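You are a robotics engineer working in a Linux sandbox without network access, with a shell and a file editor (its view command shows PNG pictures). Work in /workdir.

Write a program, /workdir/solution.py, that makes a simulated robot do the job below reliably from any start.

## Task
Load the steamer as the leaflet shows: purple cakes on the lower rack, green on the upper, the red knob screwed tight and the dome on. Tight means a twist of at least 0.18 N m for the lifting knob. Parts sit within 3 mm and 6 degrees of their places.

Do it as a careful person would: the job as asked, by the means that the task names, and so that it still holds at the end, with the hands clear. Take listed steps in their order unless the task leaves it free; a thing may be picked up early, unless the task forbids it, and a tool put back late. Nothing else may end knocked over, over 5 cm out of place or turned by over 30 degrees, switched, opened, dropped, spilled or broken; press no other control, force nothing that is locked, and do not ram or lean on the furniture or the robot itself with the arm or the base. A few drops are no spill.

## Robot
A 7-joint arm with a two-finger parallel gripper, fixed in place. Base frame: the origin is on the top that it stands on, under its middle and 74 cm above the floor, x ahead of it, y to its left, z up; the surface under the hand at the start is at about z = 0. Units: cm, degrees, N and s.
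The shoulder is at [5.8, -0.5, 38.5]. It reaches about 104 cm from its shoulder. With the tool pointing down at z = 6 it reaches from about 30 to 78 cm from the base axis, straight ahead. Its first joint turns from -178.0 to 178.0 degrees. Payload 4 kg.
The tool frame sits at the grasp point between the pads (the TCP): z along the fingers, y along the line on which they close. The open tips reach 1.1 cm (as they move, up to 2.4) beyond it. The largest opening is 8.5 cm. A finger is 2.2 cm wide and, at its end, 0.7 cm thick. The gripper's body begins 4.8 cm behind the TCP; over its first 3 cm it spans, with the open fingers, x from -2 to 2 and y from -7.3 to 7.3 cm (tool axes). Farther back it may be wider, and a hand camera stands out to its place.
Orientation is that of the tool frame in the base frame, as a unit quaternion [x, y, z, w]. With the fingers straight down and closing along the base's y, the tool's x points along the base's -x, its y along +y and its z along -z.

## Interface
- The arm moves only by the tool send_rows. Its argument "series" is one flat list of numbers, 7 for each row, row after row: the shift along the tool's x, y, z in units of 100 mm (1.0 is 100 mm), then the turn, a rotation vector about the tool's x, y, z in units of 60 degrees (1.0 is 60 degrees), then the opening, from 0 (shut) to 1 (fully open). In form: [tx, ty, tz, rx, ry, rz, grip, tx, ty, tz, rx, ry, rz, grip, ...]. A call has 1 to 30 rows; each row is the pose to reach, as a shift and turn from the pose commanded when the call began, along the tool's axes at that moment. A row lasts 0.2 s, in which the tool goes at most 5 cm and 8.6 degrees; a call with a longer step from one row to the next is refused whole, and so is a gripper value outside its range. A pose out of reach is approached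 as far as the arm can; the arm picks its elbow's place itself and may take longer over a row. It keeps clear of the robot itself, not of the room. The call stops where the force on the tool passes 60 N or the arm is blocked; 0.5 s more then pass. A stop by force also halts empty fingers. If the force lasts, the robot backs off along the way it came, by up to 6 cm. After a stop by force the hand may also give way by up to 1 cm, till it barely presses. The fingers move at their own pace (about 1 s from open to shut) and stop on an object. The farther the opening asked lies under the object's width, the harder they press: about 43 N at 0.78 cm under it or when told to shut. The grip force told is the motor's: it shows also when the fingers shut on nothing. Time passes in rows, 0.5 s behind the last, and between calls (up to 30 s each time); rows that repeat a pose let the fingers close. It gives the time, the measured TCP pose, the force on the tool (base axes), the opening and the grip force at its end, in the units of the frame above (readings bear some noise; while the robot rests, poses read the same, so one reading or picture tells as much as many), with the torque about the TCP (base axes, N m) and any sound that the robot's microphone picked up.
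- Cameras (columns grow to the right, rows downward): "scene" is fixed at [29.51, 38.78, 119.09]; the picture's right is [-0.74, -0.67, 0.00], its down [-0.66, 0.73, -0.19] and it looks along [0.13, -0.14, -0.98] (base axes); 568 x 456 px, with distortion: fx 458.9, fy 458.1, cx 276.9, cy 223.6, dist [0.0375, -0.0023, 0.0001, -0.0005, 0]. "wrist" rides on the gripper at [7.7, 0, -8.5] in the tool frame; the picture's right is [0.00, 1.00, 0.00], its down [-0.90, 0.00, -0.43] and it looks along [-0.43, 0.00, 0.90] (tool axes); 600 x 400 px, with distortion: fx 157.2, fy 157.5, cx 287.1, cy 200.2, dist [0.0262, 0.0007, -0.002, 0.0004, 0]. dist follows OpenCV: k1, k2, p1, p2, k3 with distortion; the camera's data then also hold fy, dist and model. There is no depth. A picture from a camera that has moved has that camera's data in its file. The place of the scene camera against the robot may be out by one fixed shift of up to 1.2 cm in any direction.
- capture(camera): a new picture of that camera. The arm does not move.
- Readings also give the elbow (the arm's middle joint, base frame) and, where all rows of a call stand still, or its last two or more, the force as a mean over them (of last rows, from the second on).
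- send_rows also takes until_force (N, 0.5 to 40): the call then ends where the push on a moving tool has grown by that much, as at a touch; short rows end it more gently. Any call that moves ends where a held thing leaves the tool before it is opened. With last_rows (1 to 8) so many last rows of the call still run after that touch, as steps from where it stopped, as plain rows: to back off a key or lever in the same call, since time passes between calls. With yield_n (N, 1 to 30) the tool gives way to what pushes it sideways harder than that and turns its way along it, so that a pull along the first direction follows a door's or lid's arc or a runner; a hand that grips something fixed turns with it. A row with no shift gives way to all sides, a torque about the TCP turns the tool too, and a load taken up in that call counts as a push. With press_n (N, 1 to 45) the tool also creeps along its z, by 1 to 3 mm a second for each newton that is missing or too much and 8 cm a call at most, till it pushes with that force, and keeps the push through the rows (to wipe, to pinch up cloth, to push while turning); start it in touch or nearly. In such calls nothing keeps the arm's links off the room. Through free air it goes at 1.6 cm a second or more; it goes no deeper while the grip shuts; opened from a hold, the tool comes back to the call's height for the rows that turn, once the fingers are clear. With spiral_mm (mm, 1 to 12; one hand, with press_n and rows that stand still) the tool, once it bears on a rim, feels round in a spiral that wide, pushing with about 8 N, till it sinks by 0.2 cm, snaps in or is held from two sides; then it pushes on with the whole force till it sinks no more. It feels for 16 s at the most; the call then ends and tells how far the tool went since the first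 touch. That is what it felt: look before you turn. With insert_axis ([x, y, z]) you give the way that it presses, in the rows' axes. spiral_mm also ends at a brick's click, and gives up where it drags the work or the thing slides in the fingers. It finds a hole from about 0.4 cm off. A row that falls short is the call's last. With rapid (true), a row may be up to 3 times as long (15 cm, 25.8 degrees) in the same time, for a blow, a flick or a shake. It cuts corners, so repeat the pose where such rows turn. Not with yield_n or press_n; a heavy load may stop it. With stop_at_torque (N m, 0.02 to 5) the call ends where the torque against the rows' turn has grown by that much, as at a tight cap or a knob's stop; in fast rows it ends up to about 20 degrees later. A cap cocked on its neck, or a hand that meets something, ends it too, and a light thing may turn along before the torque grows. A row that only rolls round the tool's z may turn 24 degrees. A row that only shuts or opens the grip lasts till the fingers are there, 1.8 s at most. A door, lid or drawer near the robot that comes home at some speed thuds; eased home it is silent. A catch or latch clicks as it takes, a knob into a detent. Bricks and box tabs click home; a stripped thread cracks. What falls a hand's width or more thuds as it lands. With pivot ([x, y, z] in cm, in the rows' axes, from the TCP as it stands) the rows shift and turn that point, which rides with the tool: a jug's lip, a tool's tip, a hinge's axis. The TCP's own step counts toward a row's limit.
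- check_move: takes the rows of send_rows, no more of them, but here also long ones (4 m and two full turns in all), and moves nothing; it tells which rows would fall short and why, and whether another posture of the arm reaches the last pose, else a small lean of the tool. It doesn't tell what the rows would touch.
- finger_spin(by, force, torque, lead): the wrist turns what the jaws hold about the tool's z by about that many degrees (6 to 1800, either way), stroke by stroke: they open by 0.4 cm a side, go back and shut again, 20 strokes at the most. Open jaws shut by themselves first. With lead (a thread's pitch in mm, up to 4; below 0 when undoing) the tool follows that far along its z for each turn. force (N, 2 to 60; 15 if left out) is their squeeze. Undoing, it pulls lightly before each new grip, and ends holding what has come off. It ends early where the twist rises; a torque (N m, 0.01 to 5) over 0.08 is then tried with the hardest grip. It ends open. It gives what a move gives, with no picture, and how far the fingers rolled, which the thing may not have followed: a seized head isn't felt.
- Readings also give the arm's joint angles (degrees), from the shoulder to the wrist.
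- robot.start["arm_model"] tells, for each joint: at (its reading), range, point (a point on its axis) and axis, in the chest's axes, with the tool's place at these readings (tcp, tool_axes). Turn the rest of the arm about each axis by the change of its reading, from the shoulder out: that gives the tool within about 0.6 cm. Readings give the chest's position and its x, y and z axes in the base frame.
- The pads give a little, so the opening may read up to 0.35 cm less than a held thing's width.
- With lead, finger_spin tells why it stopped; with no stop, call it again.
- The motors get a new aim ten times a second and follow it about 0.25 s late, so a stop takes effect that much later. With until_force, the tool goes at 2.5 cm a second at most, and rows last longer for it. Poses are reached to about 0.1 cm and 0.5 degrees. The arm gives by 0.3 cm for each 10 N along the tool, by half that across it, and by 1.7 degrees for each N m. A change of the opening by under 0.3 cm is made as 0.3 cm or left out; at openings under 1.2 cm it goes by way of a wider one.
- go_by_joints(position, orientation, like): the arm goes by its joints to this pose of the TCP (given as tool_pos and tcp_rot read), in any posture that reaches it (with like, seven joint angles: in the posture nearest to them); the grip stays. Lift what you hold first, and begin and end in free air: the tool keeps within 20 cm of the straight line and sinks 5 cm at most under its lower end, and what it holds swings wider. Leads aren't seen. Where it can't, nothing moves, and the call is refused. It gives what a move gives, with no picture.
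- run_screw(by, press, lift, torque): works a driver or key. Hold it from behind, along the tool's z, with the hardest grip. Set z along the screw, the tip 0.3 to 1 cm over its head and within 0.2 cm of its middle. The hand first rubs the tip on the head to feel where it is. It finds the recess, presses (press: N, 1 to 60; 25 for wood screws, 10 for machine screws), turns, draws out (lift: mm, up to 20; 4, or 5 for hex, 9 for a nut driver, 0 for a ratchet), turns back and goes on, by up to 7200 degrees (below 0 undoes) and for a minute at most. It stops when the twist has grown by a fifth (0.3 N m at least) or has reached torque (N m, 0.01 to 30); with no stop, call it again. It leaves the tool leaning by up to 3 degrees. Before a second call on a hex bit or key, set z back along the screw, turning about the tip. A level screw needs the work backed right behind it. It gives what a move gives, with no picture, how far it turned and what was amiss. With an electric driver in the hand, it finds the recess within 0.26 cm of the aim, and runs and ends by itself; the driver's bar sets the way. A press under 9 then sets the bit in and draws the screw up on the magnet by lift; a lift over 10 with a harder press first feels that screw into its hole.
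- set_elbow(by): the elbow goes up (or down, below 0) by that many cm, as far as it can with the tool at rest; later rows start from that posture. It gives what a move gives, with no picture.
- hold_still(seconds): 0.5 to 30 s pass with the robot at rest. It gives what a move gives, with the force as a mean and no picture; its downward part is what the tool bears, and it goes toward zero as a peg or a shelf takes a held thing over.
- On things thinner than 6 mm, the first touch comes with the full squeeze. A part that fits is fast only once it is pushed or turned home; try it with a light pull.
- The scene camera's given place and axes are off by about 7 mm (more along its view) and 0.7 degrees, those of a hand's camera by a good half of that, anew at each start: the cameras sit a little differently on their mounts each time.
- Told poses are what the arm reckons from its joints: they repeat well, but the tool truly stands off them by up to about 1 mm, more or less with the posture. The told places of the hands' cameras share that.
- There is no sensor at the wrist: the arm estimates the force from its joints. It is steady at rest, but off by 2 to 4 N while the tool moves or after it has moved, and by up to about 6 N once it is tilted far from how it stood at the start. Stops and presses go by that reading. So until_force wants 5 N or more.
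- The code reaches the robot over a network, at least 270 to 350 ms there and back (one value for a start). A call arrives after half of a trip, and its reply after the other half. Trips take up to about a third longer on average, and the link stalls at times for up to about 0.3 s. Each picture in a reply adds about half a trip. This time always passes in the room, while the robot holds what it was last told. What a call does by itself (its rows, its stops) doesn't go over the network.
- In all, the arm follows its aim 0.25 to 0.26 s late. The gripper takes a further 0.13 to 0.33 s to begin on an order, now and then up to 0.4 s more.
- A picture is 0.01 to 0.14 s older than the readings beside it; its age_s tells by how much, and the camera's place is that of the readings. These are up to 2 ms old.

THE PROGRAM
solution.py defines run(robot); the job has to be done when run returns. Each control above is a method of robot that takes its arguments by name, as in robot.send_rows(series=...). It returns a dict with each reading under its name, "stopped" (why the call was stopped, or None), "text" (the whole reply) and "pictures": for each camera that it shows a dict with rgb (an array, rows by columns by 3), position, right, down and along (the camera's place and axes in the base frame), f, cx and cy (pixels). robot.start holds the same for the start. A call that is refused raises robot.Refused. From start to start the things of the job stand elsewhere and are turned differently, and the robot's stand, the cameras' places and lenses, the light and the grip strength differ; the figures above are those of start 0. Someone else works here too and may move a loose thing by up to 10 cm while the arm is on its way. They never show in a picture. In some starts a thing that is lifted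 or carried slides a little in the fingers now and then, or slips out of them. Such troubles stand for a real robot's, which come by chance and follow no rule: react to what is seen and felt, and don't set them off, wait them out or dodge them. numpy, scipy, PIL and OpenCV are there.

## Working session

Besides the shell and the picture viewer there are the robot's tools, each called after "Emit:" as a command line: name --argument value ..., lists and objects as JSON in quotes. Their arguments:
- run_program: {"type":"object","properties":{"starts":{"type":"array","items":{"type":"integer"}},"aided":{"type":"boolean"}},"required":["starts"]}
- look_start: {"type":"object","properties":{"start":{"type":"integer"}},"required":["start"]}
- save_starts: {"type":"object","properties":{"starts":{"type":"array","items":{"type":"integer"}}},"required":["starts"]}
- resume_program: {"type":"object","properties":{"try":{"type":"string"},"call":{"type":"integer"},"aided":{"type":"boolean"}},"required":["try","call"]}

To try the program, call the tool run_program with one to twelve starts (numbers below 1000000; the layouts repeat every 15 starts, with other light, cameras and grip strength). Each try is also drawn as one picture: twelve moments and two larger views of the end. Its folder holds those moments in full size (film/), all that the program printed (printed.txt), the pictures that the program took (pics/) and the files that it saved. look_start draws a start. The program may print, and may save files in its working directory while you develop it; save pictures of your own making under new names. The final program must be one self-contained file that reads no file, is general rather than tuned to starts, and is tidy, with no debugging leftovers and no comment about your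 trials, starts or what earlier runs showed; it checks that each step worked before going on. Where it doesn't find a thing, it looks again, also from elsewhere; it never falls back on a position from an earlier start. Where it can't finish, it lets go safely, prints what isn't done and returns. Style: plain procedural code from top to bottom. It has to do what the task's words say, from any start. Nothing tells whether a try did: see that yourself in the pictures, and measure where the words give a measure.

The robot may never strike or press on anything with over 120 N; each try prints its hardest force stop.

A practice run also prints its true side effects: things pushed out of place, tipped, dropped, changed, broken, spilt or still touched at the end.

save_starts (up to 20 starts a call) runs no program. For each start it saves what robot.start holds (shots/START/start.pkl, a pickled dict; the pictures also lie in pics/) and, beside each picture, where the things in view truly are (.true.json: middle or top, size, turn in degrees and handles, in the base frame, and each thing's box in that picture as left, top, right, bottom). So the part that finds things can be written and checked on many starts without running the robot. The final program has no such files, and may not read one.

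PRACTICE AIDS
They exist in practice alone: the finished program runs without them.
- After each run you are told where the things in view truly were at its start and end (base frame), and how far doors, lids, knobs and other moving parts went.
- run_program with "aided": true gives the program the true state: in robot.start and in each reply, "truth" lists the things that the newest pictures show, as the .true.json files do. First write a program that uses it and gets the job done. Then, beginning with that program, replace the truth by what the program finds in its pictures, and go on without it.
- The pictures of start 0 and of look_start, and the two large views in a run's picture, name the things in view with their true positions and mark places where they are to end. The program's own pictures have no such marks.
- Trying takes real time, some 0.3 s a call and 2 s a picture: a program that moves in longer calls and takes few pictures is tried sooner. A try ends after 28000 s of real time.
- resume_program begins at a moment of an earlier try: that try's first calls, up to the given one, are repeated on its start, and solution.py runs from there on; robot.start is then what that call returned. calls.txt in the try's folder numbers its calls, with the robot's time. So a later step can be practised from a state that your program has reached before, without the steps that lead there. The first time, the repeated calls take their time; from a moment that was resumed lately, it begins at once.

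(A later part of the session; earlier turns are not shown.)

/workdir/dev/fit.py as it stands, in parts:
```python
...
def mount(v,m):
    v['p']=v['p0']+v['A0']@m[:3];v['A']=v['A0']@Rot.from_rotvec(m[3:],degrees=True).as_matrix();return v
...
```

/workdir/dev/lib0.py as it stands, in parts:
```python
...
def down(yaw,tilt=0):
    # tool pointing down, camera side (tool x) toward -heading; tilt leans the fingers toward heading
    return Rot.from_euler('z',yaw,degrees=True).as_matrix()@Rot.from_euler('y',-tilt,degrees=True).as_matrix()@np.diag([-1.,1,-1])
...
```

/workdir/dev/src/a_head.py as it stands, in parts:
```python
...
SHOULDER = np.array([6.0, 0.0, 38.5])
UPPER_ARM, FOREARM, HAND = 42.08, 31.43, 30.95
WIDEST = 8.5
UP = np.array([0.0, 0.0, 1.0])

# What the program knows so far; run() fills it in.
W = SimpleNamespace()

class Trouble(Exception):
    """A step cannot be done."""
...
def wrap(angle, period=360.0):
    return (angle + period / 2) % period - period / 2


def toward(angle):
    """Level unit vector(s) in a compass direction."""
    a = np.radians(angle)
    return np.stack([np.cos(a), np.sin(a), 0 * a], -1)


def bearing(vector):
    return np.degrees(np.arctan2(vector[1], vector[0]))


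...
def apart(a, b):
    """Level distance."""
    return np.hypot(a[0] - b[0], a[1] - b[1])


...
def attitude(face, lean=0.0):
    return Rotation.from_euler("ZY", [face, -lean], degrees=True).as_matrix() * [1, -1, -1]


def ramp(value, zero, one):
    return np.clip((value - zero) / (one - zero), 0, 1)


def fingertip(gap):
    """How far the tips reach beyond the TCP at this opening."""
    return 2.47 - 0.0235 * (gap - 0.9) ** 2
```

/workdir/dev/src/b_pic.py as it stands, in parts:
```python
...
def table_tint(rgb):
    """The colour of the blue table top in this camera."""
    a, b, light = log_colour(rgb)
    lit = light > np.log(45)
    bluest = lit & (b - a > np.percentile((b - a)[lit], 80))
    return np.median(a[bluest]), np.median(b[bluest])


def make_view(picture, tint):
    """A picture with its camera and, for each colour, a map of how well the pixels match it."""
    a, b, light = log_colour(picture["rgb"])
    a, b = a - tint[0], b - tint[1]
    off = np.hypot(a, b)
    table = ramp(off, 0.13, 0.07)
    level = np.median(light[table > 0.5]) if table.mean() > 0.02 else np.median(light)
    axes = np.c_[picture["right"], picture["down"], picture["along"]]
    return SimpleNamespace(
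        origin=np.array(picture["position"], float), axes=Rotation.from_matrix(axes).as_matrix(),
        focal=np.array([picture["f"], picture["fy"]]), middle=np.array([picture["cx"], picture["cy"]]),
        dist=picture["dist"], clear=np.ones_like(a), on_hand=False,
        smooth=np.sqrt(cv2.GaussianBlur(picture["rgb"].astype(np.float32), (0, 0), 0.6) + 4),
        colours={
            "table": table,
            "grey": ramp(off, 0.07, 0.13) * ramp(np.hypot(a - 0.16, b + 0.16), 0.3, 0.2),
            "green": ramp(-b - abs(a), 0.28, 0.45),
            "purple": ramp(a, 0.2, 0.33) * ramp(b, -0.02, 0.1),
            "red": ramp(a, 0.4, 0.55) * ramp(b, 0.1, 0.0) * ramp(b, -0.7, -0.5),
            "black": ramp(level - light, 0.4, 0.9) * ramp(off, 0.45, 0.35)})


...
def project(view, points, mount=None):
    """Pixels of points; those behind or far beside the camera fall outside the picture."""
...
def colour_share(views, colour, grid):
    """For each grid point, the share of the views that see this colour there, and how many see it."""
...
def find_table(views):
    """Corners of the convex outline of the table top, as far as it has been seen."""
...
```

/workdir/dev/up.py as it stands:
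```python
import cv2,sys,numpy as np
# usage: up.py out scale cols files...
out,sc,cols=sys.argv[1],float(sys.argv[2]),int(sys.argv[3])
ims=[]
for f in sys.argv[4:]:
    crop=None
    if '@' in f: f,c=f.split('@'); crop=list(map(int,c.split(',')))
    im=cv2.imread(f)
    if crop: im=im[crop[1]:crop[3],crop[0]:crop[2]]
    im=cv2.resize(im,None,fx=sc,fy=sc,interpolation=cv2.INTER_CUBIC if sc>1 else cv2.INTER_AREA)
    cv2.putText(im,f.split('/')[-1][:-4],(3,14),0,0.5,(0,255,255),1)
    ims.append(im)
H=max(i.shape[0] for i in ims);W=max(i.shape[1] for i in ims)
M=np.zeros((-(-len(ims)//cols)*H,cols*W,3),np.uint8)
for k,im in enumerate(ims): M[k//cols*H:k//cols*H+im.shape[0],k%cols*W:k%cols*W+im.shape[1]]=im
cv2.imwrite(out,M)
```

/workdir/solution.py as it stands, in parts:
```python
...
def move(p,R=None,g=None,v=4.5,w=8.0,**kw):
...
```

View /workdir/dev/a.png

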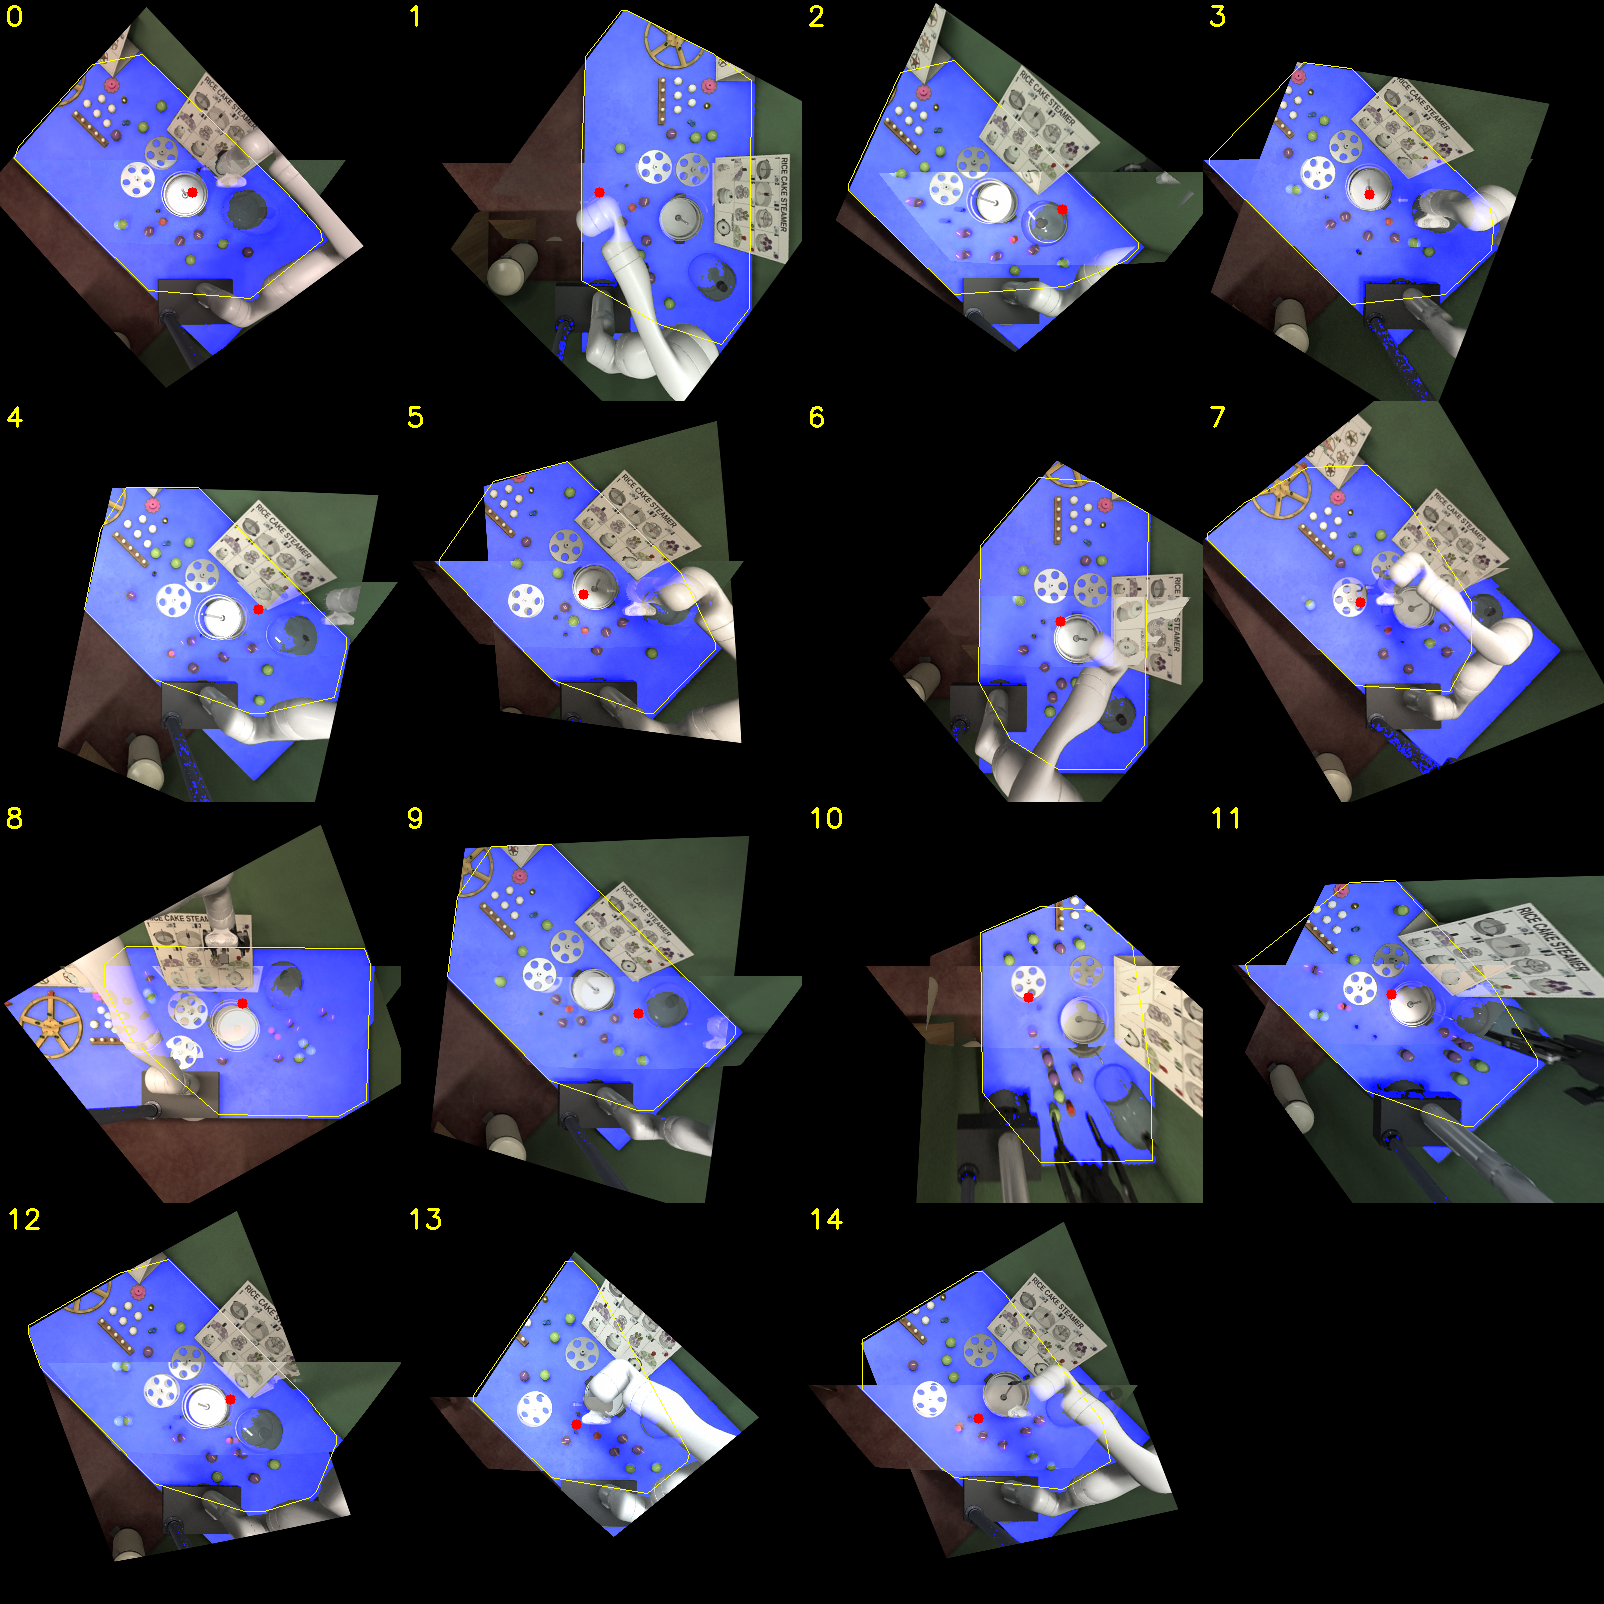

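```bash
cd /workdir; cat > dev/src/d_move.py <<'E'
# ---------------------------------------------------------------- room to move
# A stance of the hand is (x, y, z, face, lean).

def stance(place, z, face, lean=0.0):
    return np.array([place[0], place[1], z, face, lean], float)


def raised(hand, by):
    return hand + [0, 0, by, 0, 0]


def heading(place):
    return bearing(place[:2] - SHOULDER[:2])


def arm_posture(hand):
    """Joint angles, wrist and elbow for a stance, with the elbow on top."""
    axes = attitude(*hand[3:])
    wrist = hand[:3] - HAND * axes[:, 2]
    span = wrist - SHOULDER
    bend = np.arccos(np.clip((span @ span - UPPER_ARM ** 2 - FOREARM ** 2) / (2 * UPPER_ARM * FOREARM), -1, 1))
    lift = np.arctan2(np.hypot(*span[:2]), span[2]) - np.arctan2(FOREARM * np.sin(bend), UPPER_ARM + FOREARM * np.cos(bend))
    swing = bearing(span)
    elbow = SHOULDER + UPPER_ARM * (np.sin(lift) * toward(swing) + np.cos(lift) * UP)
    rest = Rotation.from_euler("ZY", [np.radians(swing), lift + bend]).as_matrix().T @ axes * [-1, -1, 1]
    twist = wrap(-bearing(rest[:, 2]), 180)
    rest = Rotation.from_euler("z", twist, degrees=True).as_matrix() @ rest
    nod, roll = np.degrees(np.arctan2([rest[0, 2], -rest[1, 0]], [rest[2, 2], rest[1, 1]]))
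    return np.array([swing, np.degrees(lift), 0, np.degrees(bend), twist, nod, roll]), wrist, elbow


def reachable(hand, spare=0.0):
    joints, wrist, _ = arm_posture(hand)
    return 25 + 2 * spare < np.linalg.norm(wrist - SHOULDER) < 73.1 - spare and abs(joints[5]) < 112


def hand_balls(gap):
    """The hand as balls (x, y, z, radius) in the tool frame."""
    y, tip = gap / 2, fingertip(gap)
    finger = [(x, y + 0.38, tip - d, 0.4) for x in (-0.72, 0, 0.72) for d in (0.4, 1.0, 1.7)]
    finger += [(x, y + 0.65, tip - 2.7, 0.7) for x in (-0.5, 0.5)] + [(0, y + 1.2, tip - 3.9, 1.3)]
    finger += [(x, y + 1.8, tip - 5.4, 1.3) for x in (-0.7, 0.7)]
    finger += [(0, y / 2 + 3.0, -6.3, 1.9), (0, 4.7, -8.7, 2.0), (0, 2.2, -7.5, 2.1), (5.5, 2.8, -15, 2.5)]
    body = [(0, 0, -7.5, 2.1), (8.2, 0, -9.7, 2.0), (5.2, 0, -11, 2.0), (-4.2, 0, -10, 2.1), (5.5, 0, -15, 2.5)]
    body += [(0, 0, z, 4.1) for z in (-11.5, -15, -19, -23)] + [(0, 0, z, 5.5) for z in (-28, -32)]
    return np.vstack([finger, np.array(finger) * [1, -1, 1, 1], body])


def block_distance(points, block):
    """Distance from a convex block given as planes (outward normal, offset)."""
    return (points @ block[:, :3].T - block[:, 3]).max(-1)


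def plane(normal, point):
    return np.r_[normal, np.dot(normal, point)]


def post_distance(points, posts):
    """Distance from the nearest of some upright cylinders (x, y, radius, top)."""
    flat = points.reshape(-1, 3)
    least = np.full(len(flat), 50.0)
    for start in range(0, len(flat), 500):
        some = flat[start:start + 500]
        low, high = some.min(0) - 8, some.max(0) + 8
        near = posts[(posts[:, 3] > low[2]) & ((posts[:, :2] + posts[:, 2:3] > low[:2]) & (posts[:, :2] - posts[:, 2:3] < high[:2])).all(1)]
        side = np.hypot(some[:, :1] - near[:, 0], some[:, 1:2] - near[:, 1]) - near[:, 2]
        over = some[:, 2:] - near[:, 3]
        gap = np.hypot(np.maximum(side, 0), np.maximum(over, 0)) + np.minimum(np.maximum(side, over), 0)
        least[start:start + 500] = gap.min(1, initial=50.0)
    return least.reshape(points.shape[:-1])


def room_around(balls, but=None):
    """Free room round each ball (x, y, z, radius); the thing `but` is no obstacle."""
    points = balls[..., :3]
    posts = [STAND, W.clutter]
    posts += [[(*t.place[:2], r, t.place[2] + top) for r, top in bulk(t)] for t in W.things if t is not but and t is not W.held]
    room = post_distance(points, np.vstack(posts))
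    for block in [PLATE] + W.blocks:
        room = np.minimum(room, block_distance(points, block) - 0.7)
    return room - balls[..., 3]


def clearance(hands, gap, but=None, load=None):
    """Least free room round the hand and the forearm, and round the load (balls in the tool frame), per stance."""
    own = hand_balls(gap)
    local = own if load is None else np.vstack([own, load])
    balls = []
    for hand in hands:
        _, wrist, elbow = arm_posture(hand)
        forearm = np.linspace(wrist, elbow, 6)[1:]
        balls.append(np.vstack([np.c_[forearm, np.full(5, 5.5)],
                                np.c_[local[:, :3] @ attitude(*hand[3:]).T + hand[:3], local[:, 3]]]))
    balls = np.array(balls)
    over_table = (balls[:, :5 + len(own), 2] - balls[:, :5 + len(own), 3]).min(1)
    return np.minimum(room_around(balls, but).min(1), np.where(over_table > 0.25, 50, -1))


def to_polar(hand):
    return np.array([apart(hand, SHOULDER), heading(hand), hand[2], wrap(hand[3] - heading(hand)), hand[4]])


def from_polar(polar):
    return stance(SHOULDER + polar[0] * toward(polar[1]), polar[2], polar[1] + polar[3], polar[4])


def effort(a, b):
    """Rows that the leg between two polar stances takes at full speed."""
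    d = b - a
    length = np.linalg.norm([d[0], np.radians(d[1]) * max(a[0], b[0]), d[2]])
    return max(length / 4.7, np.hypot(d[1] + d[3], d[4]) / 8.0)


def route(start, goal, gap, load=None, but=None):
    """The lowest free way between two stances, as polar stances: up, round the base, and down."""
    first, last = to_polar(start), to_polar(goal)
    if abs(W.reading["joint angles"][4]) < 90 and abs(first[3] - W.reading["joint angles"][6]) > 250:
        first[3] -= 360 * np.sign(first[3])
    ends = clearance([start, goal], gap, but, load)
    for height in np.arange(max(start[2], goal[2]), max(start[2], goal[2], 41) + 1, 2.5):
        tops = [np.r_[end[:2], height, end[3:]] for end in (first, last)]
        for top in tops:
            while top[0] > 45 and not reachable(from_polar(top)):
                top[0] -= 1
        legs = [first, *tops, last]
        for a, b, need in zip(legs, legs[1:], (min(ends[0] - 0.4, 1.2), 1.5, min(ends[1] - 0.4, 1.2))):
            hands = [from_polar(p) for p in np.linspace(a, b, int(2.5 * effort(a, b)) + 2)]
            if effort(a, b) > 0.02 and not (all(map(reachable, hands[1:])) and clearance(hands, gap, but, load).min() > need):
                break
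        else:
            return legs
    return None


# ---------------------------------------------------------------- moving

def tool_pose():
    return np.array(W.reading["tool_pos"], float), Rotation.from_quat(W.reading["tcp_rot"]).as_matrix()


def hand_now():
    place, axes = tool_pose()
    return stance(place, place[2], bearing(axes[:, 1]) + 90, np.degrees(np.arctan2(axes[2, 0], -axes[2, 2])))


def note(reading):
    """Keep a reply, and notice when a held thing is gone."""
    W.reading = reading
    if W.held and (reading["finger_gap"] < W.held.width - 0.6 or reading["grip_force"] < 3):
        kind, W.held = W.held.kind, None
        raise Trouble(f"the {kind} slipped out of the fingers")


def rows_for(hands):
    place, axes = tool_pose()
    series = []
    for hand in hands:
        turn = Rotation.from_matrix(axes.T @ attitude(*hand[3:])).as_rotvec(degrees=True)
        series += [*((hand[:3] - place) @ axes / 10), *(turn / 60), W.opening / WIDEST]
    return [float(value) for value in series]


def shift(goal, step=2.5, guard=None):
    """A straight move. With a guard (N) it ends at a touch; tells whether it did."""
    while True:
        start = hand_now()
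        change = np.r_[goal[:3] - start[:3], wrap(goal[3:] - start[3:])]
        count = int(max(np.linalg.norm(change[:3]) / step, np.hypot(*change[3:]) / 6)) + 1
        hands = [start + change * (k + 1) / count for k in range(min(count, 30))]
        note(W.robot.send_rows(series=rows_for(hands), **({"until_force": guard} if guard else {})))
        if W.reading["stopped"] and guard:
            return True
        if W.reading["stopped"] or np.linalg.norm(hand_now()[:3] - hands[-1][:3]) > 0.8:
            raise Trouble("a move was cut short")
        if count <= 30:
            return False


def sweep(a, b):
    """One leg of a route, in parts that start and stop softly."""
    rows = effort(a, b) * (2.0 if W.held else 1.3)
    parts = int(max(rows / 28, abs(b[3] - a[3]) / 100, abs(b[3] + b[1] - a[3] - a[1]) / 140)) + 1
    time = np.linspace(0, 1, int(rows / parts) + 3)[1:]
    for part in range(parts):
        shares = (part + time - np.sin(2 * np.pi * time) * 0.045) / parts
        hands = [from_polar(a + (b - a) * share) for share in shares]
        note(W.robot.send_rows(series=rows_for(hands)))
        if W.reading["stopped"] or np.linalg.norm(hand_now()[:3] - hands[-1][:3]) > 1.0:
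            raise Trouble("a move was cut short")
        sag = arm_posture(hand_now())[2][2] - W.reading["elbow"][2]
        if sag > 1.5:
            note(W.robot.set_elbow(by=float(sag)))


def travel(goal, but=None):
    """Go to a stance by a free way."""
    legs = route(hand_now(), goal, max(W.opening, W.reading["finger_gap"]), W.held and W.held.load, but)
    if legs is None:
        raise Trouble("there is no free way for the hand")
    for a, b in zip(legs, legs[1:]):
        if effort(a, b) > 0.02:
            sweep(a, b)


def set_fingers(opening):
    W.opening = opening
    note(W.robot.send_rows(series=[0.0] * 6 + [opening / WIDEST]))


def hide(view, points, margin):
    """Mark the outline of some points as hidden in a view."""
    outline = cv2.convexHull(np.round(project(view, points)).astype(np.int32))
    cv2.fillConvexPoly(view.clear, outline, 0)
    if margin:
        cv2.polylines(view.clear, [outline], True, 0, 2 * margin)


def hand_view(picture):
    """A view from the hand camera, with the fingers marked as hiding what is behind them."""
    view = make_view(picture, W.tint)
    view.on_hand, view.hand = True, hand_now()
    place, axes = tool_pose()
    y, tip = W.reading["finger_gap"] / 2, fingertip(W.reading["finger_gap"])
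    pad = [(x, y + dy, tip - dz) for x in (-1.1, 1.1) for dy, dz in ((0, 0), (0.75, 0), (0, 3.8), (1.4, 3.0))]
    links = [(x, *yz) for x in (-1.9, 1.9) for yz in ((y + 0.3, tip - 3.0), (y + 3.0, tip - 4.6), (7.0, -8.5), (0.5, -7.0))]
    for part in (pad, links):
        for side in (1, -1):
            hide(view, np.array(part) * [1, side, 1] @ axes.T + place, 2 if W.mount.any() else 12)
    return view


def look():
    return hand_view(W.robot.capture(camera="wrist")["pictures"]["wrist"])


E
cat > dev/src/e_survey.py <<'E'
# ---------------------------------------------------------------- the survey

def wall_blocks(views):
    """Walls along the table's outline, except where the floor shows beyond it."""
    corners = np.c_[W.table, np.zeros(len(W.table))]
    blocks = []
    for a, b in zip(corners, np.roll(corners, -1, 0)):
        inward = toward(bearing(b - a) + 90)
        inward *= np.sign(inward @ (corners.mean(0) - a))
        beyond = np.array([np.linspace(a, b, 20) - out * inward for out in (4, 8)])
        if colour_share(views, "floor", beyond)[0].mean() < 0.3:
            blocks.append(plane(inward, a)[None])
    return blocks


def survey(turn=0):
    """Pictures of the whole table from above, taken only where the hand is known to have room."""
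    views = []
    begin = np.sign(heading(hand_now()) + 15) or 1
    for radius, lean, order in ((33, -10, -begin), (58, 20, begin)):
        for angle in (np.arange(-120, 91, 30) + turn)[::int(order)]:
            W.table = find_table(W.views + views)
            W.blocks = wall_blocks(W.views + views) + W.leaflet
            for nearer in (0, 6, 12):
                goal = stance(SHOULDER + (radius - nearer) * toward(angle), 31, angle, lean)
                over_table = cv2.pointPolygonTest(W.table.astype(np.float32), tuple(goal[:2]), True) > -4
                if over_table and reachable(goal, 1) and clearance([goal], WIDEST)[0] > 2 and route(hand_now(), goal, WIDEST):
                    travel(goal)
                    views.append(look())
                    break
    return views


E
cat > dev/src/z_run.py <<'E'
def run(robot):
    start = robot.start
    W.robot, W.reading, W.opening, W.held = robot, start, WIDEST, None
    W.mount, W.things, W.clutter, W.leaflet = np.zeros(6), [], np.zeros((0, 4)), []
    scene, wrist = start["pictures"]["scene"], start["pictures"]["wrist"]
    W.tint = table_tint(wrist["rgb"][:220])
    W.views = [make_view(scene, table_tint(scene["rgb"])), hand_view(wrist)]
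    shift(stance(hand_now(), 31, *hand_now()[3:]))
    survey()
E
python3 - <<'E'
import re
f='/workdir/dev/src/a_head.py';s=open(f).read()
s=s.replace('''UP = np.array([0.0, 0.0, 1.0])
''','''UP = np.array([0.0, 0.0, 1.0])
STAND = np.array([(0, 0, 11, 7), (6, 0, 5, 45), (-5, 18, 4, 150)], float)  # foot, first link and mast
PLATE = np.array([(1, 0, 0, 12), (-1, 0, 0, 9), (0, 1, 0, 22.5), (0, -1, 0, 12), (0, 0, 1, 10), (0, 0, -1, -7)], float)
''')
open(f,'w').write(s)
f='/workdir/dev/src/b_pic.py';s=open(f).read()
s=s.replace('''            "green":''','''            "floor": ramp(a, 0.28, 0.38) * ramp(b, 0.0, -0.06),
            "green":''')
open(f,'w').write(s)
E
cat > dev/dbg.py <<'E'


# ---- development logging
import pickle as _pk, time as _tm, traceback as _tb
np.set_printoptions(precision=2, suppress=True, linewidth=170)
_run = run
_log = open('trace.txt', 'w')
def dbg(*a): print(*a, file=_log, flush=True)
class _Spy:
    def __init__(s, r): s.r = r; s.start = r.start; s.Refused = r.Refused; s.n = 0; s.pics = {}
    def __getattr__(s, name):
        def f(**kw):
            s.n += 1
            who = '>'.join(fr.name for fr in _tb.extract_stack()[:-1] if 'solution' in fr.filename and fr.name not in ('run', '<module>'))
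            try: r = getattr(s.r, name)(**kw)
            except s.r.Refused as e:
                dbg(s.n, who, name, 'REFUSED', e, kw); raise
            if name == 'capture':
                s.pics[s.n] = dict(pic={k: v for k, v in r['pictures'][kw['camera']].items() if k != 'rgb'}, reading={k: v for k, v in W.reading.items() if k not in ('pictures', 'truth')}, mount=W.mount.copy(), truth=r.get('truth'), who=who, tint=W.tint)
                dbg(s.n, who, 'capture')
                if W.held and r.get('truth'):
                    T = r['truth']['things'] if isinstance(r['truth'], dict) else r['truth']; p, R = tool_pose()
                    t = min(T, key=lambda t: np.linalg.norm(np.array(t['centre']) - p))
                    dbg('     TRUTH held', t['name'], (np.array(t['centre']) - p) @ R, 'tilt', t['tilt'], 'yaw', round(wrap(t['yaw'] - hand_now()[3])))
            elif name == 'check_move': dbg(s.n, who, 'check', r['text'][:200].replace('\n', '|'))
            else:
                old = W.reading; W.reading = r; h = hand_now(); W.reading = old
                extra = [l[:110] for l in r['text'].split('\n') if l.split(':')[0] not in ('clock', 'tool_pos', 'tcp_rot', 'contact_force', 'torque', 'finger_gap', 'grip_force', 'joint angles', 'elbow', 'chest position', 'chest axes', "joints allow a turn about the tool's z of", 'mean force', 'truth')]
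                dbg(s.n, who, name if name != 'send_rows' else len(kw['series']) // 7, {k: round(v, 2) for k, v in kw.items() if isinstance(v, (int, float))} or '', 't%.0f' % r['clock'], h, np.round(r['joint angles']).astype(int), 'F', r['contact_force'], r['finger_gap'], r['grip_force'], extra or '')
            return r
        return f
def run(robot):
    spy = _Spy(robot); t = _tm.process_time()
    try: _run(spy)
    finally:
        _pk.dump(dict(pics=spy.pics, start={k: v for k, v in robot.start.items()}), open('log.pkl', 'wb')); dbg('cpu', _tm.process_time() - t)
E
cat > dev/mk.sh <<'E'
#!/bin/bash
cd /workdir; cat dev/src/*.py > dev/main.py
if [ "$1" = clean ]; then cp dev/main.py solution.py; else cat dev/main.py dev/dbg.py > solution.py; fi
python3 -m pyflakes dev/main.py 2>/dev/null; python3 -m py_compile solution.py; wc -l dev/main.py
E
chmod +x dev/mk.sh; dev/mk.sh; python3 - <<'E'
import sys;sys.path.insert(0,'/workdir/dev')
from main import *
np.set_printoptions(precision=1,suppress=True)
for h in [(44.5,-20.6,30,0,0),(38.4,37.6,6,45,40),(15,-6,3,120,35),(103,15,3,9,55)]: print(arm_posture(np.array(h,float)),reachable(np.array(h,float)))
E
```

```text
442 dev/main.py
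(array([-28.1,  23.4,   0. ,  97.6,   0. ,  59. ,  28.1]), array([ 44.5, -20.6,  61. ]), array([20.7, -7.9, 77.1])) True
(array([ 52.1,  58.4,   0. , 132.6,  -5.9, -50.9,  -1.7]), array([24.3, 23.5, 29.7]), array([28. , 28.3, 60.6])) True
(array([ -50.1,   61.8,    0. ,  135.3,  -18.2,   18.4, -170.8]), array([ 23.9, -21.4,  28.4]), array([ 29.8, -28.4,  58.4])) True
(array([  8.7, 103.7,   0. ,   0. ,  -0.6,  21.3,   0.8]), array([78. , 11. , 20.8]), array([46.4,  6.2, 28.5])) False
```

Emit:
run_program --starts '[1,8]' --aided true

```text
start 1: the program ran to its end; ended at 36 s after 22 calls; force stops 0; side effects: none; picture: runs/011_start1/film.png
truly, at the start (base frame, cm): spacer tube middle [57.2, -11.4, 1.6], turned -143.0 degrees; steaming rack middle [67.2, -25.3, 1.2], turned 178.0 degrees; purple cake cup middle [30.9, -21.1, 1.9], turned 166.0 degrees; purple cake cup middle [12.7, -23.3, 1.9], turned -98.0 degrees; purple cake cup middle [83.2, -32.7, 1.9], turned -95.0 degrees; purple cake cup middle [49.5, -20.0, 1.9], turned 2.0 degrees; purple cake cup middle [39.8, -9.3, 1.9], turned 44.0 degrees; spacer tube middle [18.3, -21.5, 1.6], turned -174.0 degrees; steaming rack middle [66.0, -44.1, 1.2], turned 179.0 degrees; green cake cup middle [75.8, -7.8, 1.9], turned -163.0 degrees; green cake cup middle [82.6, -52.4, 1.9], turned -115.0 degrees; green cake cup middle [23.7, -18.1, 1.9], turned -179.0 degrees; green cake cup middle [0.4, -32.7, 1.9], turned 0.0 degrees; green cake cup middle [81.6, -44.4, 1.9], turned -91.0 degrees; glass dome middle [14.9, -52.0, 7.6], turned 148.0 degrees; lifting knob middle [46.6, -14.2, 1.2], turned -84.0 degrees
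truly, at the end (base frame, cm): spacer tube middle [57.2, -11.4, 1.6], turned -143.0 degrees; steaming rack middle [67.2, -25.3, 1.2], turned 178.0 degrees; purple cake cup middle [30.9, -21.1, 1.9], turned 166.0 degrees; purple cake cup middle [12.7, -23.3, 1.9], turned -98.0 degrees; purple cake cup middle [83.2, -32.7, 1.9], turned -95.0 degrees; purple cake cup middle [49.5, -20.0, 1.9], turned 2.0 degrees; purple cake cup middle [39.8, -9.3, 1.9], turned 44.0 degrees; spacer tube middle [18.3, -21.5, 1.6], turned -174.0 degrees; steaming rack middle [66.0, -44.1, 1.2], turned 179.0 degrees; green cake cup middle [75.8, -7.8, 1.9], turned -163.0 degrees; green cake cup middle [82.6, -52.4, 1.9], turned -115.0 degrees; green cake cup middle [23.7, -18.1, 1.9], turned -179.0 degrees; green cake cup middle [0.4, -32.7, 1.9], turned 0.0 degrees; green cake cup middle [81.6, -44.4, 1.9], turned -91.0 degrees; glass dome middle [14.9, -52.0, 7.6], turned 148.0 degrees; lifting knob middle [46.6, -14.2, 1.2], turned -84.0 degrees

start 8: the program ran to its end; ended at 44 s after 29 calls; force stops 0; side effects: none; picture: runs/011_start8/film.png
truly, at the start (base frame, cm): spacer tube middle [21.8, -33.8, 1.6], turned -168.0 degrees; steaming rack middle [22.5, 7.6, 1.2], turned -2.0 degrees; purple cake cup middle [20.2, -40.9, 1.9], turned 157.0 degrees; purple cake cup middle [42.8, -61.8, 1.9], turned -4.0 degrees; purple cake cup middle [59.9, 23.1, 1.9], turned -158.0 degrees; purple cake cup middle [19.0, -13.3, 1.9], turned -133.0 degrees; purple cake cup middle [37.4, -45.9, 1.9], turned 158.0 degrees; spacer tube middle [50.6, -9.8, 1.6], turned -67.0 degrees; steaming rack middle [44.8, 5.6, 1.2], turned -90.0 degrees; green cake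 cup middle [21.5, 23.8, 1.9], turned -5.0 degrees; green cake cup middle [51.0, 22.6, 1.9], turned -41.0 degrees; green cake cup middle [20.1, -50.9, 1.9], turned 7.0 degrees; green cake cup middle [27.1, -52.8, 1.9], turned 3.0 degrees; green cake cup middle [32.0, 22.1, 1.9], turned -137.0 degrees; glass dome middle [53.9, -42.4, 7.6], turned -90.0 degrees; lifting knob middle [33.3, -37.3, 1.2], turned 63.0 degrees
truly, at the end (base frame, cm): spacer tube middle [21.8, -33.8, 1.6], turned -168.0 degrees; purple cake cup middle [20.2, -40.9, 1.9], turned 157.0 degrees; purple cake cup middle [42.8, -61.8, 1.9], turned -4.0 degrees; purple cake cup middle [59.9, 23.1, 1.9], turned -158.0 degrees; purple cake cup middle [19.0, -13.3, 1.9], turned -133.0 degrees; purple cake cup middle [37.4, -45.9, 1.9], turned 158.0 degrees; spacer tube middle [50.6, -9.8, 1.6], turned -67.0 degrees; steaming rack middle [44.8, 5.6, 1.2], turned -90.0 degrees; green cake cup middle [21.5, 23.8, 1.9], turned -5.0 degrees; green cake cup middle [51.0, 22.6, 1.9], turned -41.0 degrees; green cake cup middle [20.1, -50.9, 1.9], turned 7.0 degrees; green cake cup middle [27.1, -52.8, 1.9], turned 3.0 degrees; green cake cup middle [32.0, 22.1, 1.9], turned -137.0 degrees; glass dome middle [53.9, -42.4, 7.6], turned -90.0 degrees; lifting knob middle [33.3, -37.3, 1.2], turned 63.0 degrees
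```

```bash
cd /workdir; cat runs/011_start1/trace.txt runs/011_start8/trace.txt | cut -c1-220; ls runs/011_start8/pics; python3 dev/up.py dev/a.png 0.6 5 runs/011_start1/pics/0*_wrist.png runs/011_start8/pics/0*_wrist.png
```

```text
1 shift 1  t1 [ 54.34   1.45  31.06 180.    -0.23] [-32  41 -59  86  36  73 148] F [-0.8, -2.2, -1.6] 8.53 0.0 
2 survey>travel>sweep 16  t5 [46.7   0.65 31.04 89.91 -5.27] [-22  24 -37 101  22  63  66] F [2.3, -0.7, -1.2] 8.53 0.0 
3 survey>travel>sweep 16  t9 [39.   -0.06 31.02  0.22 -9.98] [-14  18 -17 106   5  67  -5] F [1.2, -0.4, -0.7] 8.53 0.1 
4 survey>look capture
5 survey>travel>sweep 6  t11 [ 34.5  -16.53  31.04 -30.26 -10.02] [-35  17  -6 106   2  67  -2] F [-1.1, 0.4, 0.7] 8.53 0.0 
6 survey>look capture
7 survey>travel>sweep 6  t14 [ 22.56 -28.57  31.05 -60.    -9.58] [-54  16   8 107  -2  66   3] F [1.5, 0.4, 0.3] 8.53 0.0 
8 survey>look capture
9 survey>travel>sweep 6  t16 [  6.04 -33.04  31.17 -89.92  -9.9 ] [-73  17  22 107  -6  67   7] F [1.2, 0.5, -0.4] 8.53 0.0 
10 survey>look capture
11 survey>travel>sweep 6  t19 [-10.52 -28.62  31.31 239.86  -9.53] [-94  18  33 107  -8  68  10] F [0.4, -0.6, 0.1] 8.53 0.2 
12 survey>travel>sweep 2  t20 [-10.48 -28.63  31.01 240.13 -10.08] [-95  18  33 107  -9  68  11] F [0.5, -1.2, 1.9] 8.53 0.1 
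13 survey>look capture
14 survey>travel>sweep 12  t24 [  6.06 -57.99  31.05 269.99  19.62] [-77  29  20  91 -16  43  13] F [-0.8, -0.8, 0.5] 8.53 0.1 
15 survey>look capture
16 survey>travel>sweep 10  t27 [ 35.03 -50.12  31.19 -59.77  20.65] [-52  28  12  92 -10  40   8] F [-2.7, -1.5, -0.4] 8.53 0.1 
17 survey>look capture
18 survey>travel>sweep 10  t30 [ 56.2  -29.    31.28 -29.99  20.12] [-28  28   3  91  -3  41   2] F [-0.8, -1.8, 1.0] 8.53 0.0 
19 survey>travel>sweep 2  t32 [ 56.2  -29.03  31.   -29.98  19.98] [-29  28   3  91  -3  41   2] F [0.2, -0.3, 0.9] 8.53 0.1 
20 survey>look capture
21 survey>travel>sweep 10  t35 [64.12 -0.01 31.01 -0.25 19.7 ] [-3 29 -4 90  4 41 -3] F [0.8, -2.3, -2.1] 8.53 0.1 
22 survey>look capture
cpu 0.8068811899999999
1 shift 2  t1 [ 49.89 -20.85  30.97 180.     0.11] [  -4   31   35   88  -19   67 -138] F [-1.9, -0.8, 1.2] 8.52 0.1 
2 survey>travel>sweep 9  t4 [ 27.88 -34.45  30.98 225.06  -5.  ] [-41  21  28 102 -16  62 -60] F [0.8, -0.6, -0.2] 8.52 0.1 
3 survey>travel>sweep 9  t6 [  5.97 -32.95  30.99 269.91  -9.98] [-70  17  26 108  -7  67   9] F [-0.9, -1.5, -0.1] 8.52 0.1 
4 survey>look capture
5 survey>travel>sweep 6  t9 [ 22.54 -28.56  31.01 -59.96 -10.12] [-49  17  14 107  -4  67   5] F [-0.6, -0.7, 0.3] 8.52 0.0 
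6 survey>look capture
7 survey>travel>sweep 6  t12 [ 34.64 -16.58  31.04 -29.89  -9.99] [-31  17  -1 106   0  67   0] F [-0.5, -0.9, 0.1] 8.52 0.1 
8 survey>look capture
9 survey>travel>sweep 6  t14 [ 38.95   0.04  31.02  -0.08 -10.1 ] [-10  17 -13 106   4  67  -5] F [-1.0, -2.6, 0.0] 8.52 0.2 
10 survey>look capture
11 survey>travel>sweep 6  t17 [34.56 16.44 31.16 29.86 -9.76] [ 10  18 -25 106   7  67  -8] F [-0.9, -1.9, 0.7] 8.52 0.1 
12 survey>look capture
13 survey>travel>sweep 6  t20 [ 22.48  28.58  31.1   60.14 -10.13] [ 33  21 -36 106  12  68 -13] F [0.4, -0.6, 0.0] 8.52 0.0 
14 survey>travel>sweep 2  t21 [22.6  28.59 31.01 60.14 -9.98] [ 33  21 -36 106  12  68 -13] F [-0.1, -1.1, -0.5] 8.52 0.0 
15 survey>look capture
16 survey>travel>sweep 8  t24 [35.02 50.2  31.07 59.83 19.77] [ 40  32 -31  90  25  44 -20] F [-0.6, -1.0, -0.5] 8.52 0.1 
17 survey>look capture
18 survey>travel>sweep 10  t27 [56.3  28.96 31.12 29.97 20.13] [ 14  31 -24  90  19  42 -15] F [-2.1, -0.3, -0.3] 8.52 0.1 
19 survey>look capture
20 survey>travel>sweep 10  t31 [63.99 -0.03 31.16  0.02 20.15] [-12  30 -17  91  14  41 -11] F [-0.7, 0.4, -1.0] 8.52 0.0 
21 survey>travel>sweep 2  t32 [63.95  0.03 30.97  0.   20.15] [-11  30 -17  91  14  41 -11] F [-0.8, -0.3, -0.7] 8.52 0.1 
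22 survey>look capture
23 survey>travel>sweep 10  t35 [ 56.2  -29.01  31.17 -29.93  20.07] [-37  29 -10  91   8  41  -6] F [-0.4, 0.1, -0.4] 8.52 0.1 
24 survey>look capture
25 survey>travel>sweep 10  t39 [ 34.97 -50.25  31.19 -60.23  20.03] [-60  28   0  91   1  41   0] F [-0.8, -1.3, -0.1] 8.52 0.0 
26 survey>travel>sweep 2  t40 [ 35.11 -50.15  31.02 -60.14  19.94] [-60  28   0  91   1  41  -1] F [-1.0, -1.4, -0.1] 8.52 0.1 
27 survey>look capture
28 survey>travel>sweep 10  t43 [  5.91 -58.13  30.87 -89.65  19.87] [-87  29   6  91  -6  41   6] F [0.9, -1.0, 0.2] 8.52 0.0 
29 survey>look capture
cpu 1.0032048
000_scene.json
000_scene.png
000_wrist.json
000_wrist.png
005_wrist.json
005_wrist.png
007_wrist.json
007_wrist.png
010_wrist.json
010_wrist.png
012_wrist.json
012_wrist.png
015_wrist.json
015_wrist.png
018_wrist.json
018_wrist.png
021_wrist.json
021_wrist.png
023_wrist.json
023_wrist.png
027_wrist.json
027_wrist.png
029_wrist.json
029_wrist.png
033_wrist.json
033_wrist.png
035_wrist.json
035_wrist.png
```

View /workdir/dev/a.png

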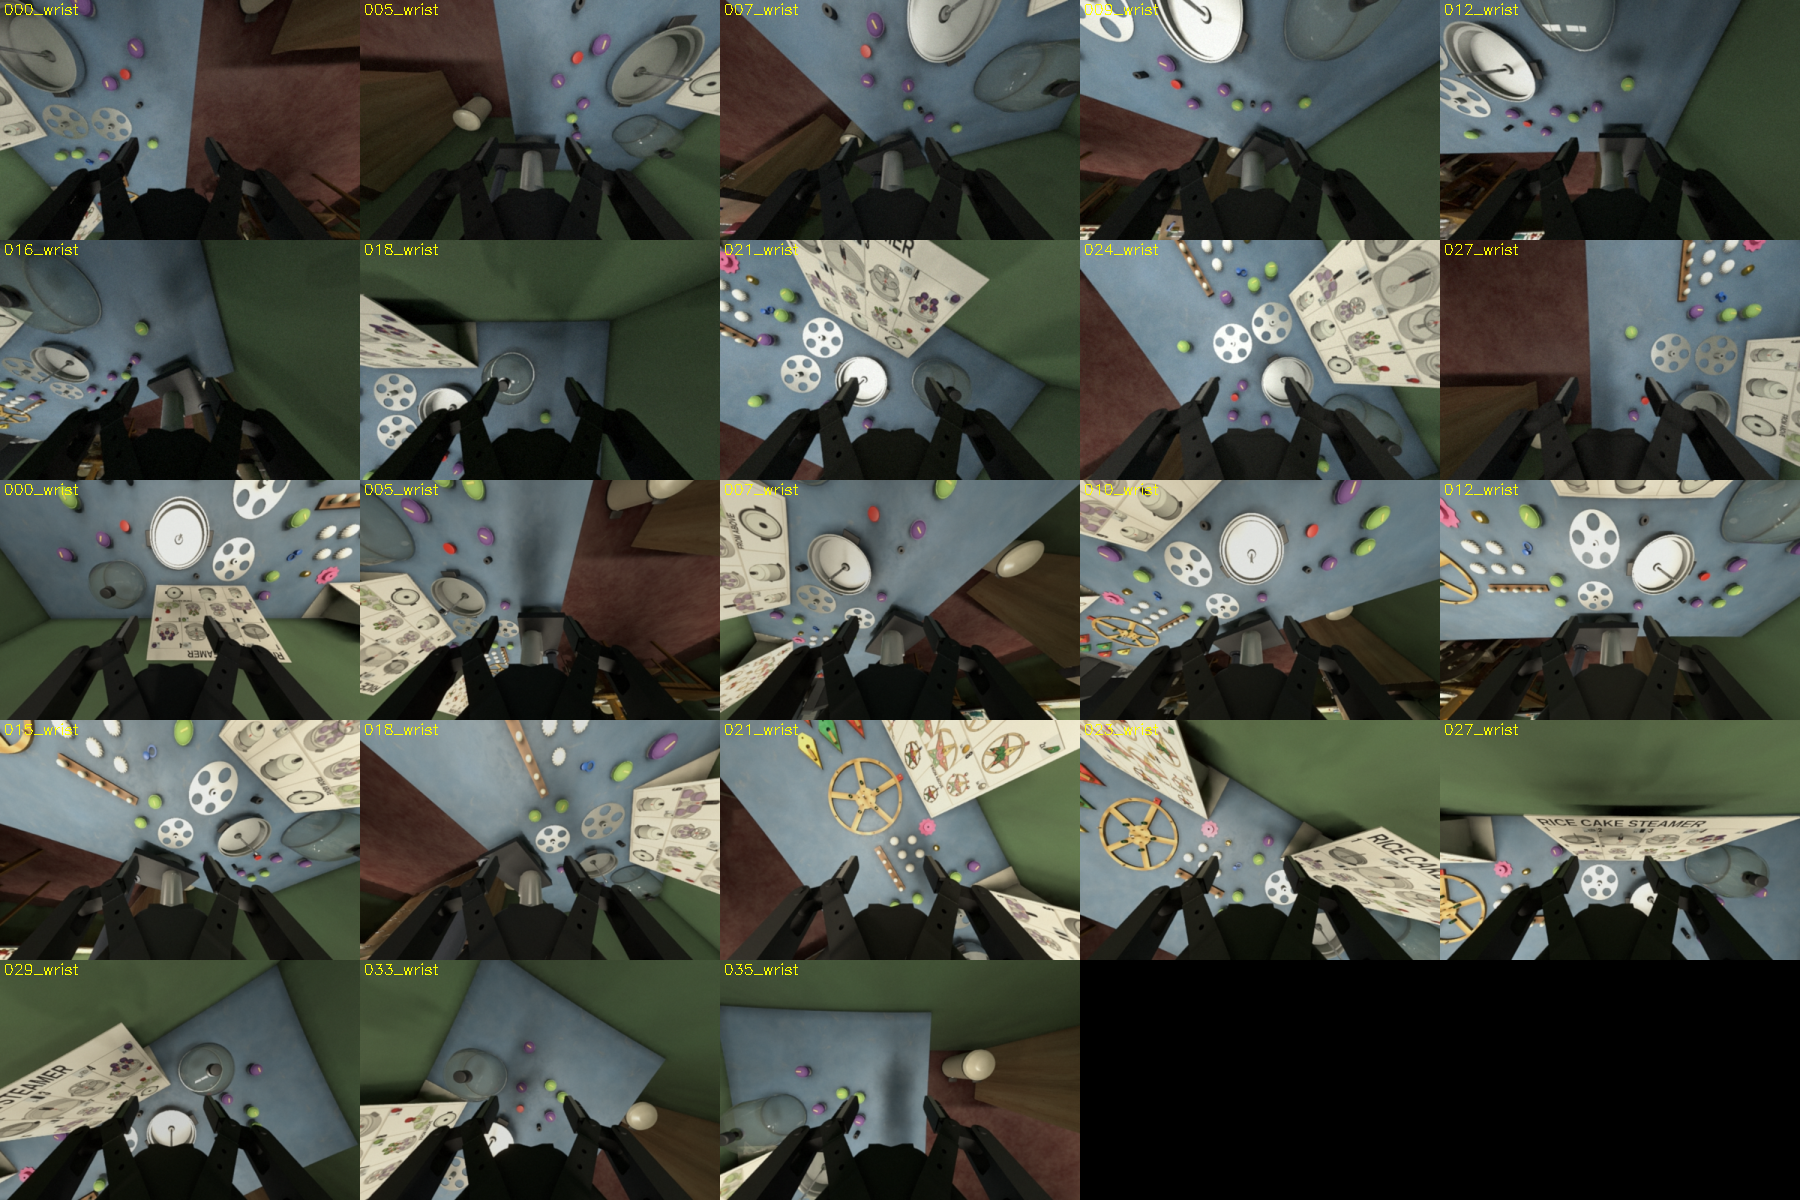

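```bash
cd /workdir; python3 - <<'E'
f='/workdir/dev/src/d_move.py';s=open(f).read()
s=s.replace('''        sag = arm_posture(hand_now())[2][2] - W.reading["elbow"][2]
        if sag > 1.5:
            note(W.robot.set_elbow(by=float(sag)))
''','''        sag = arm_posture(hand_now())[2] - W.reading["elbow"]
        if np.linalg.norm(sag) > 7:
            note(W.robot.set_elbow(by=float(sag[2]) + 0.5))
''').replace("> 0.02","> 0.08")
open(f,'w').write(s)
E
dev/mk.sh
```

```text
442 dev/main.py
```

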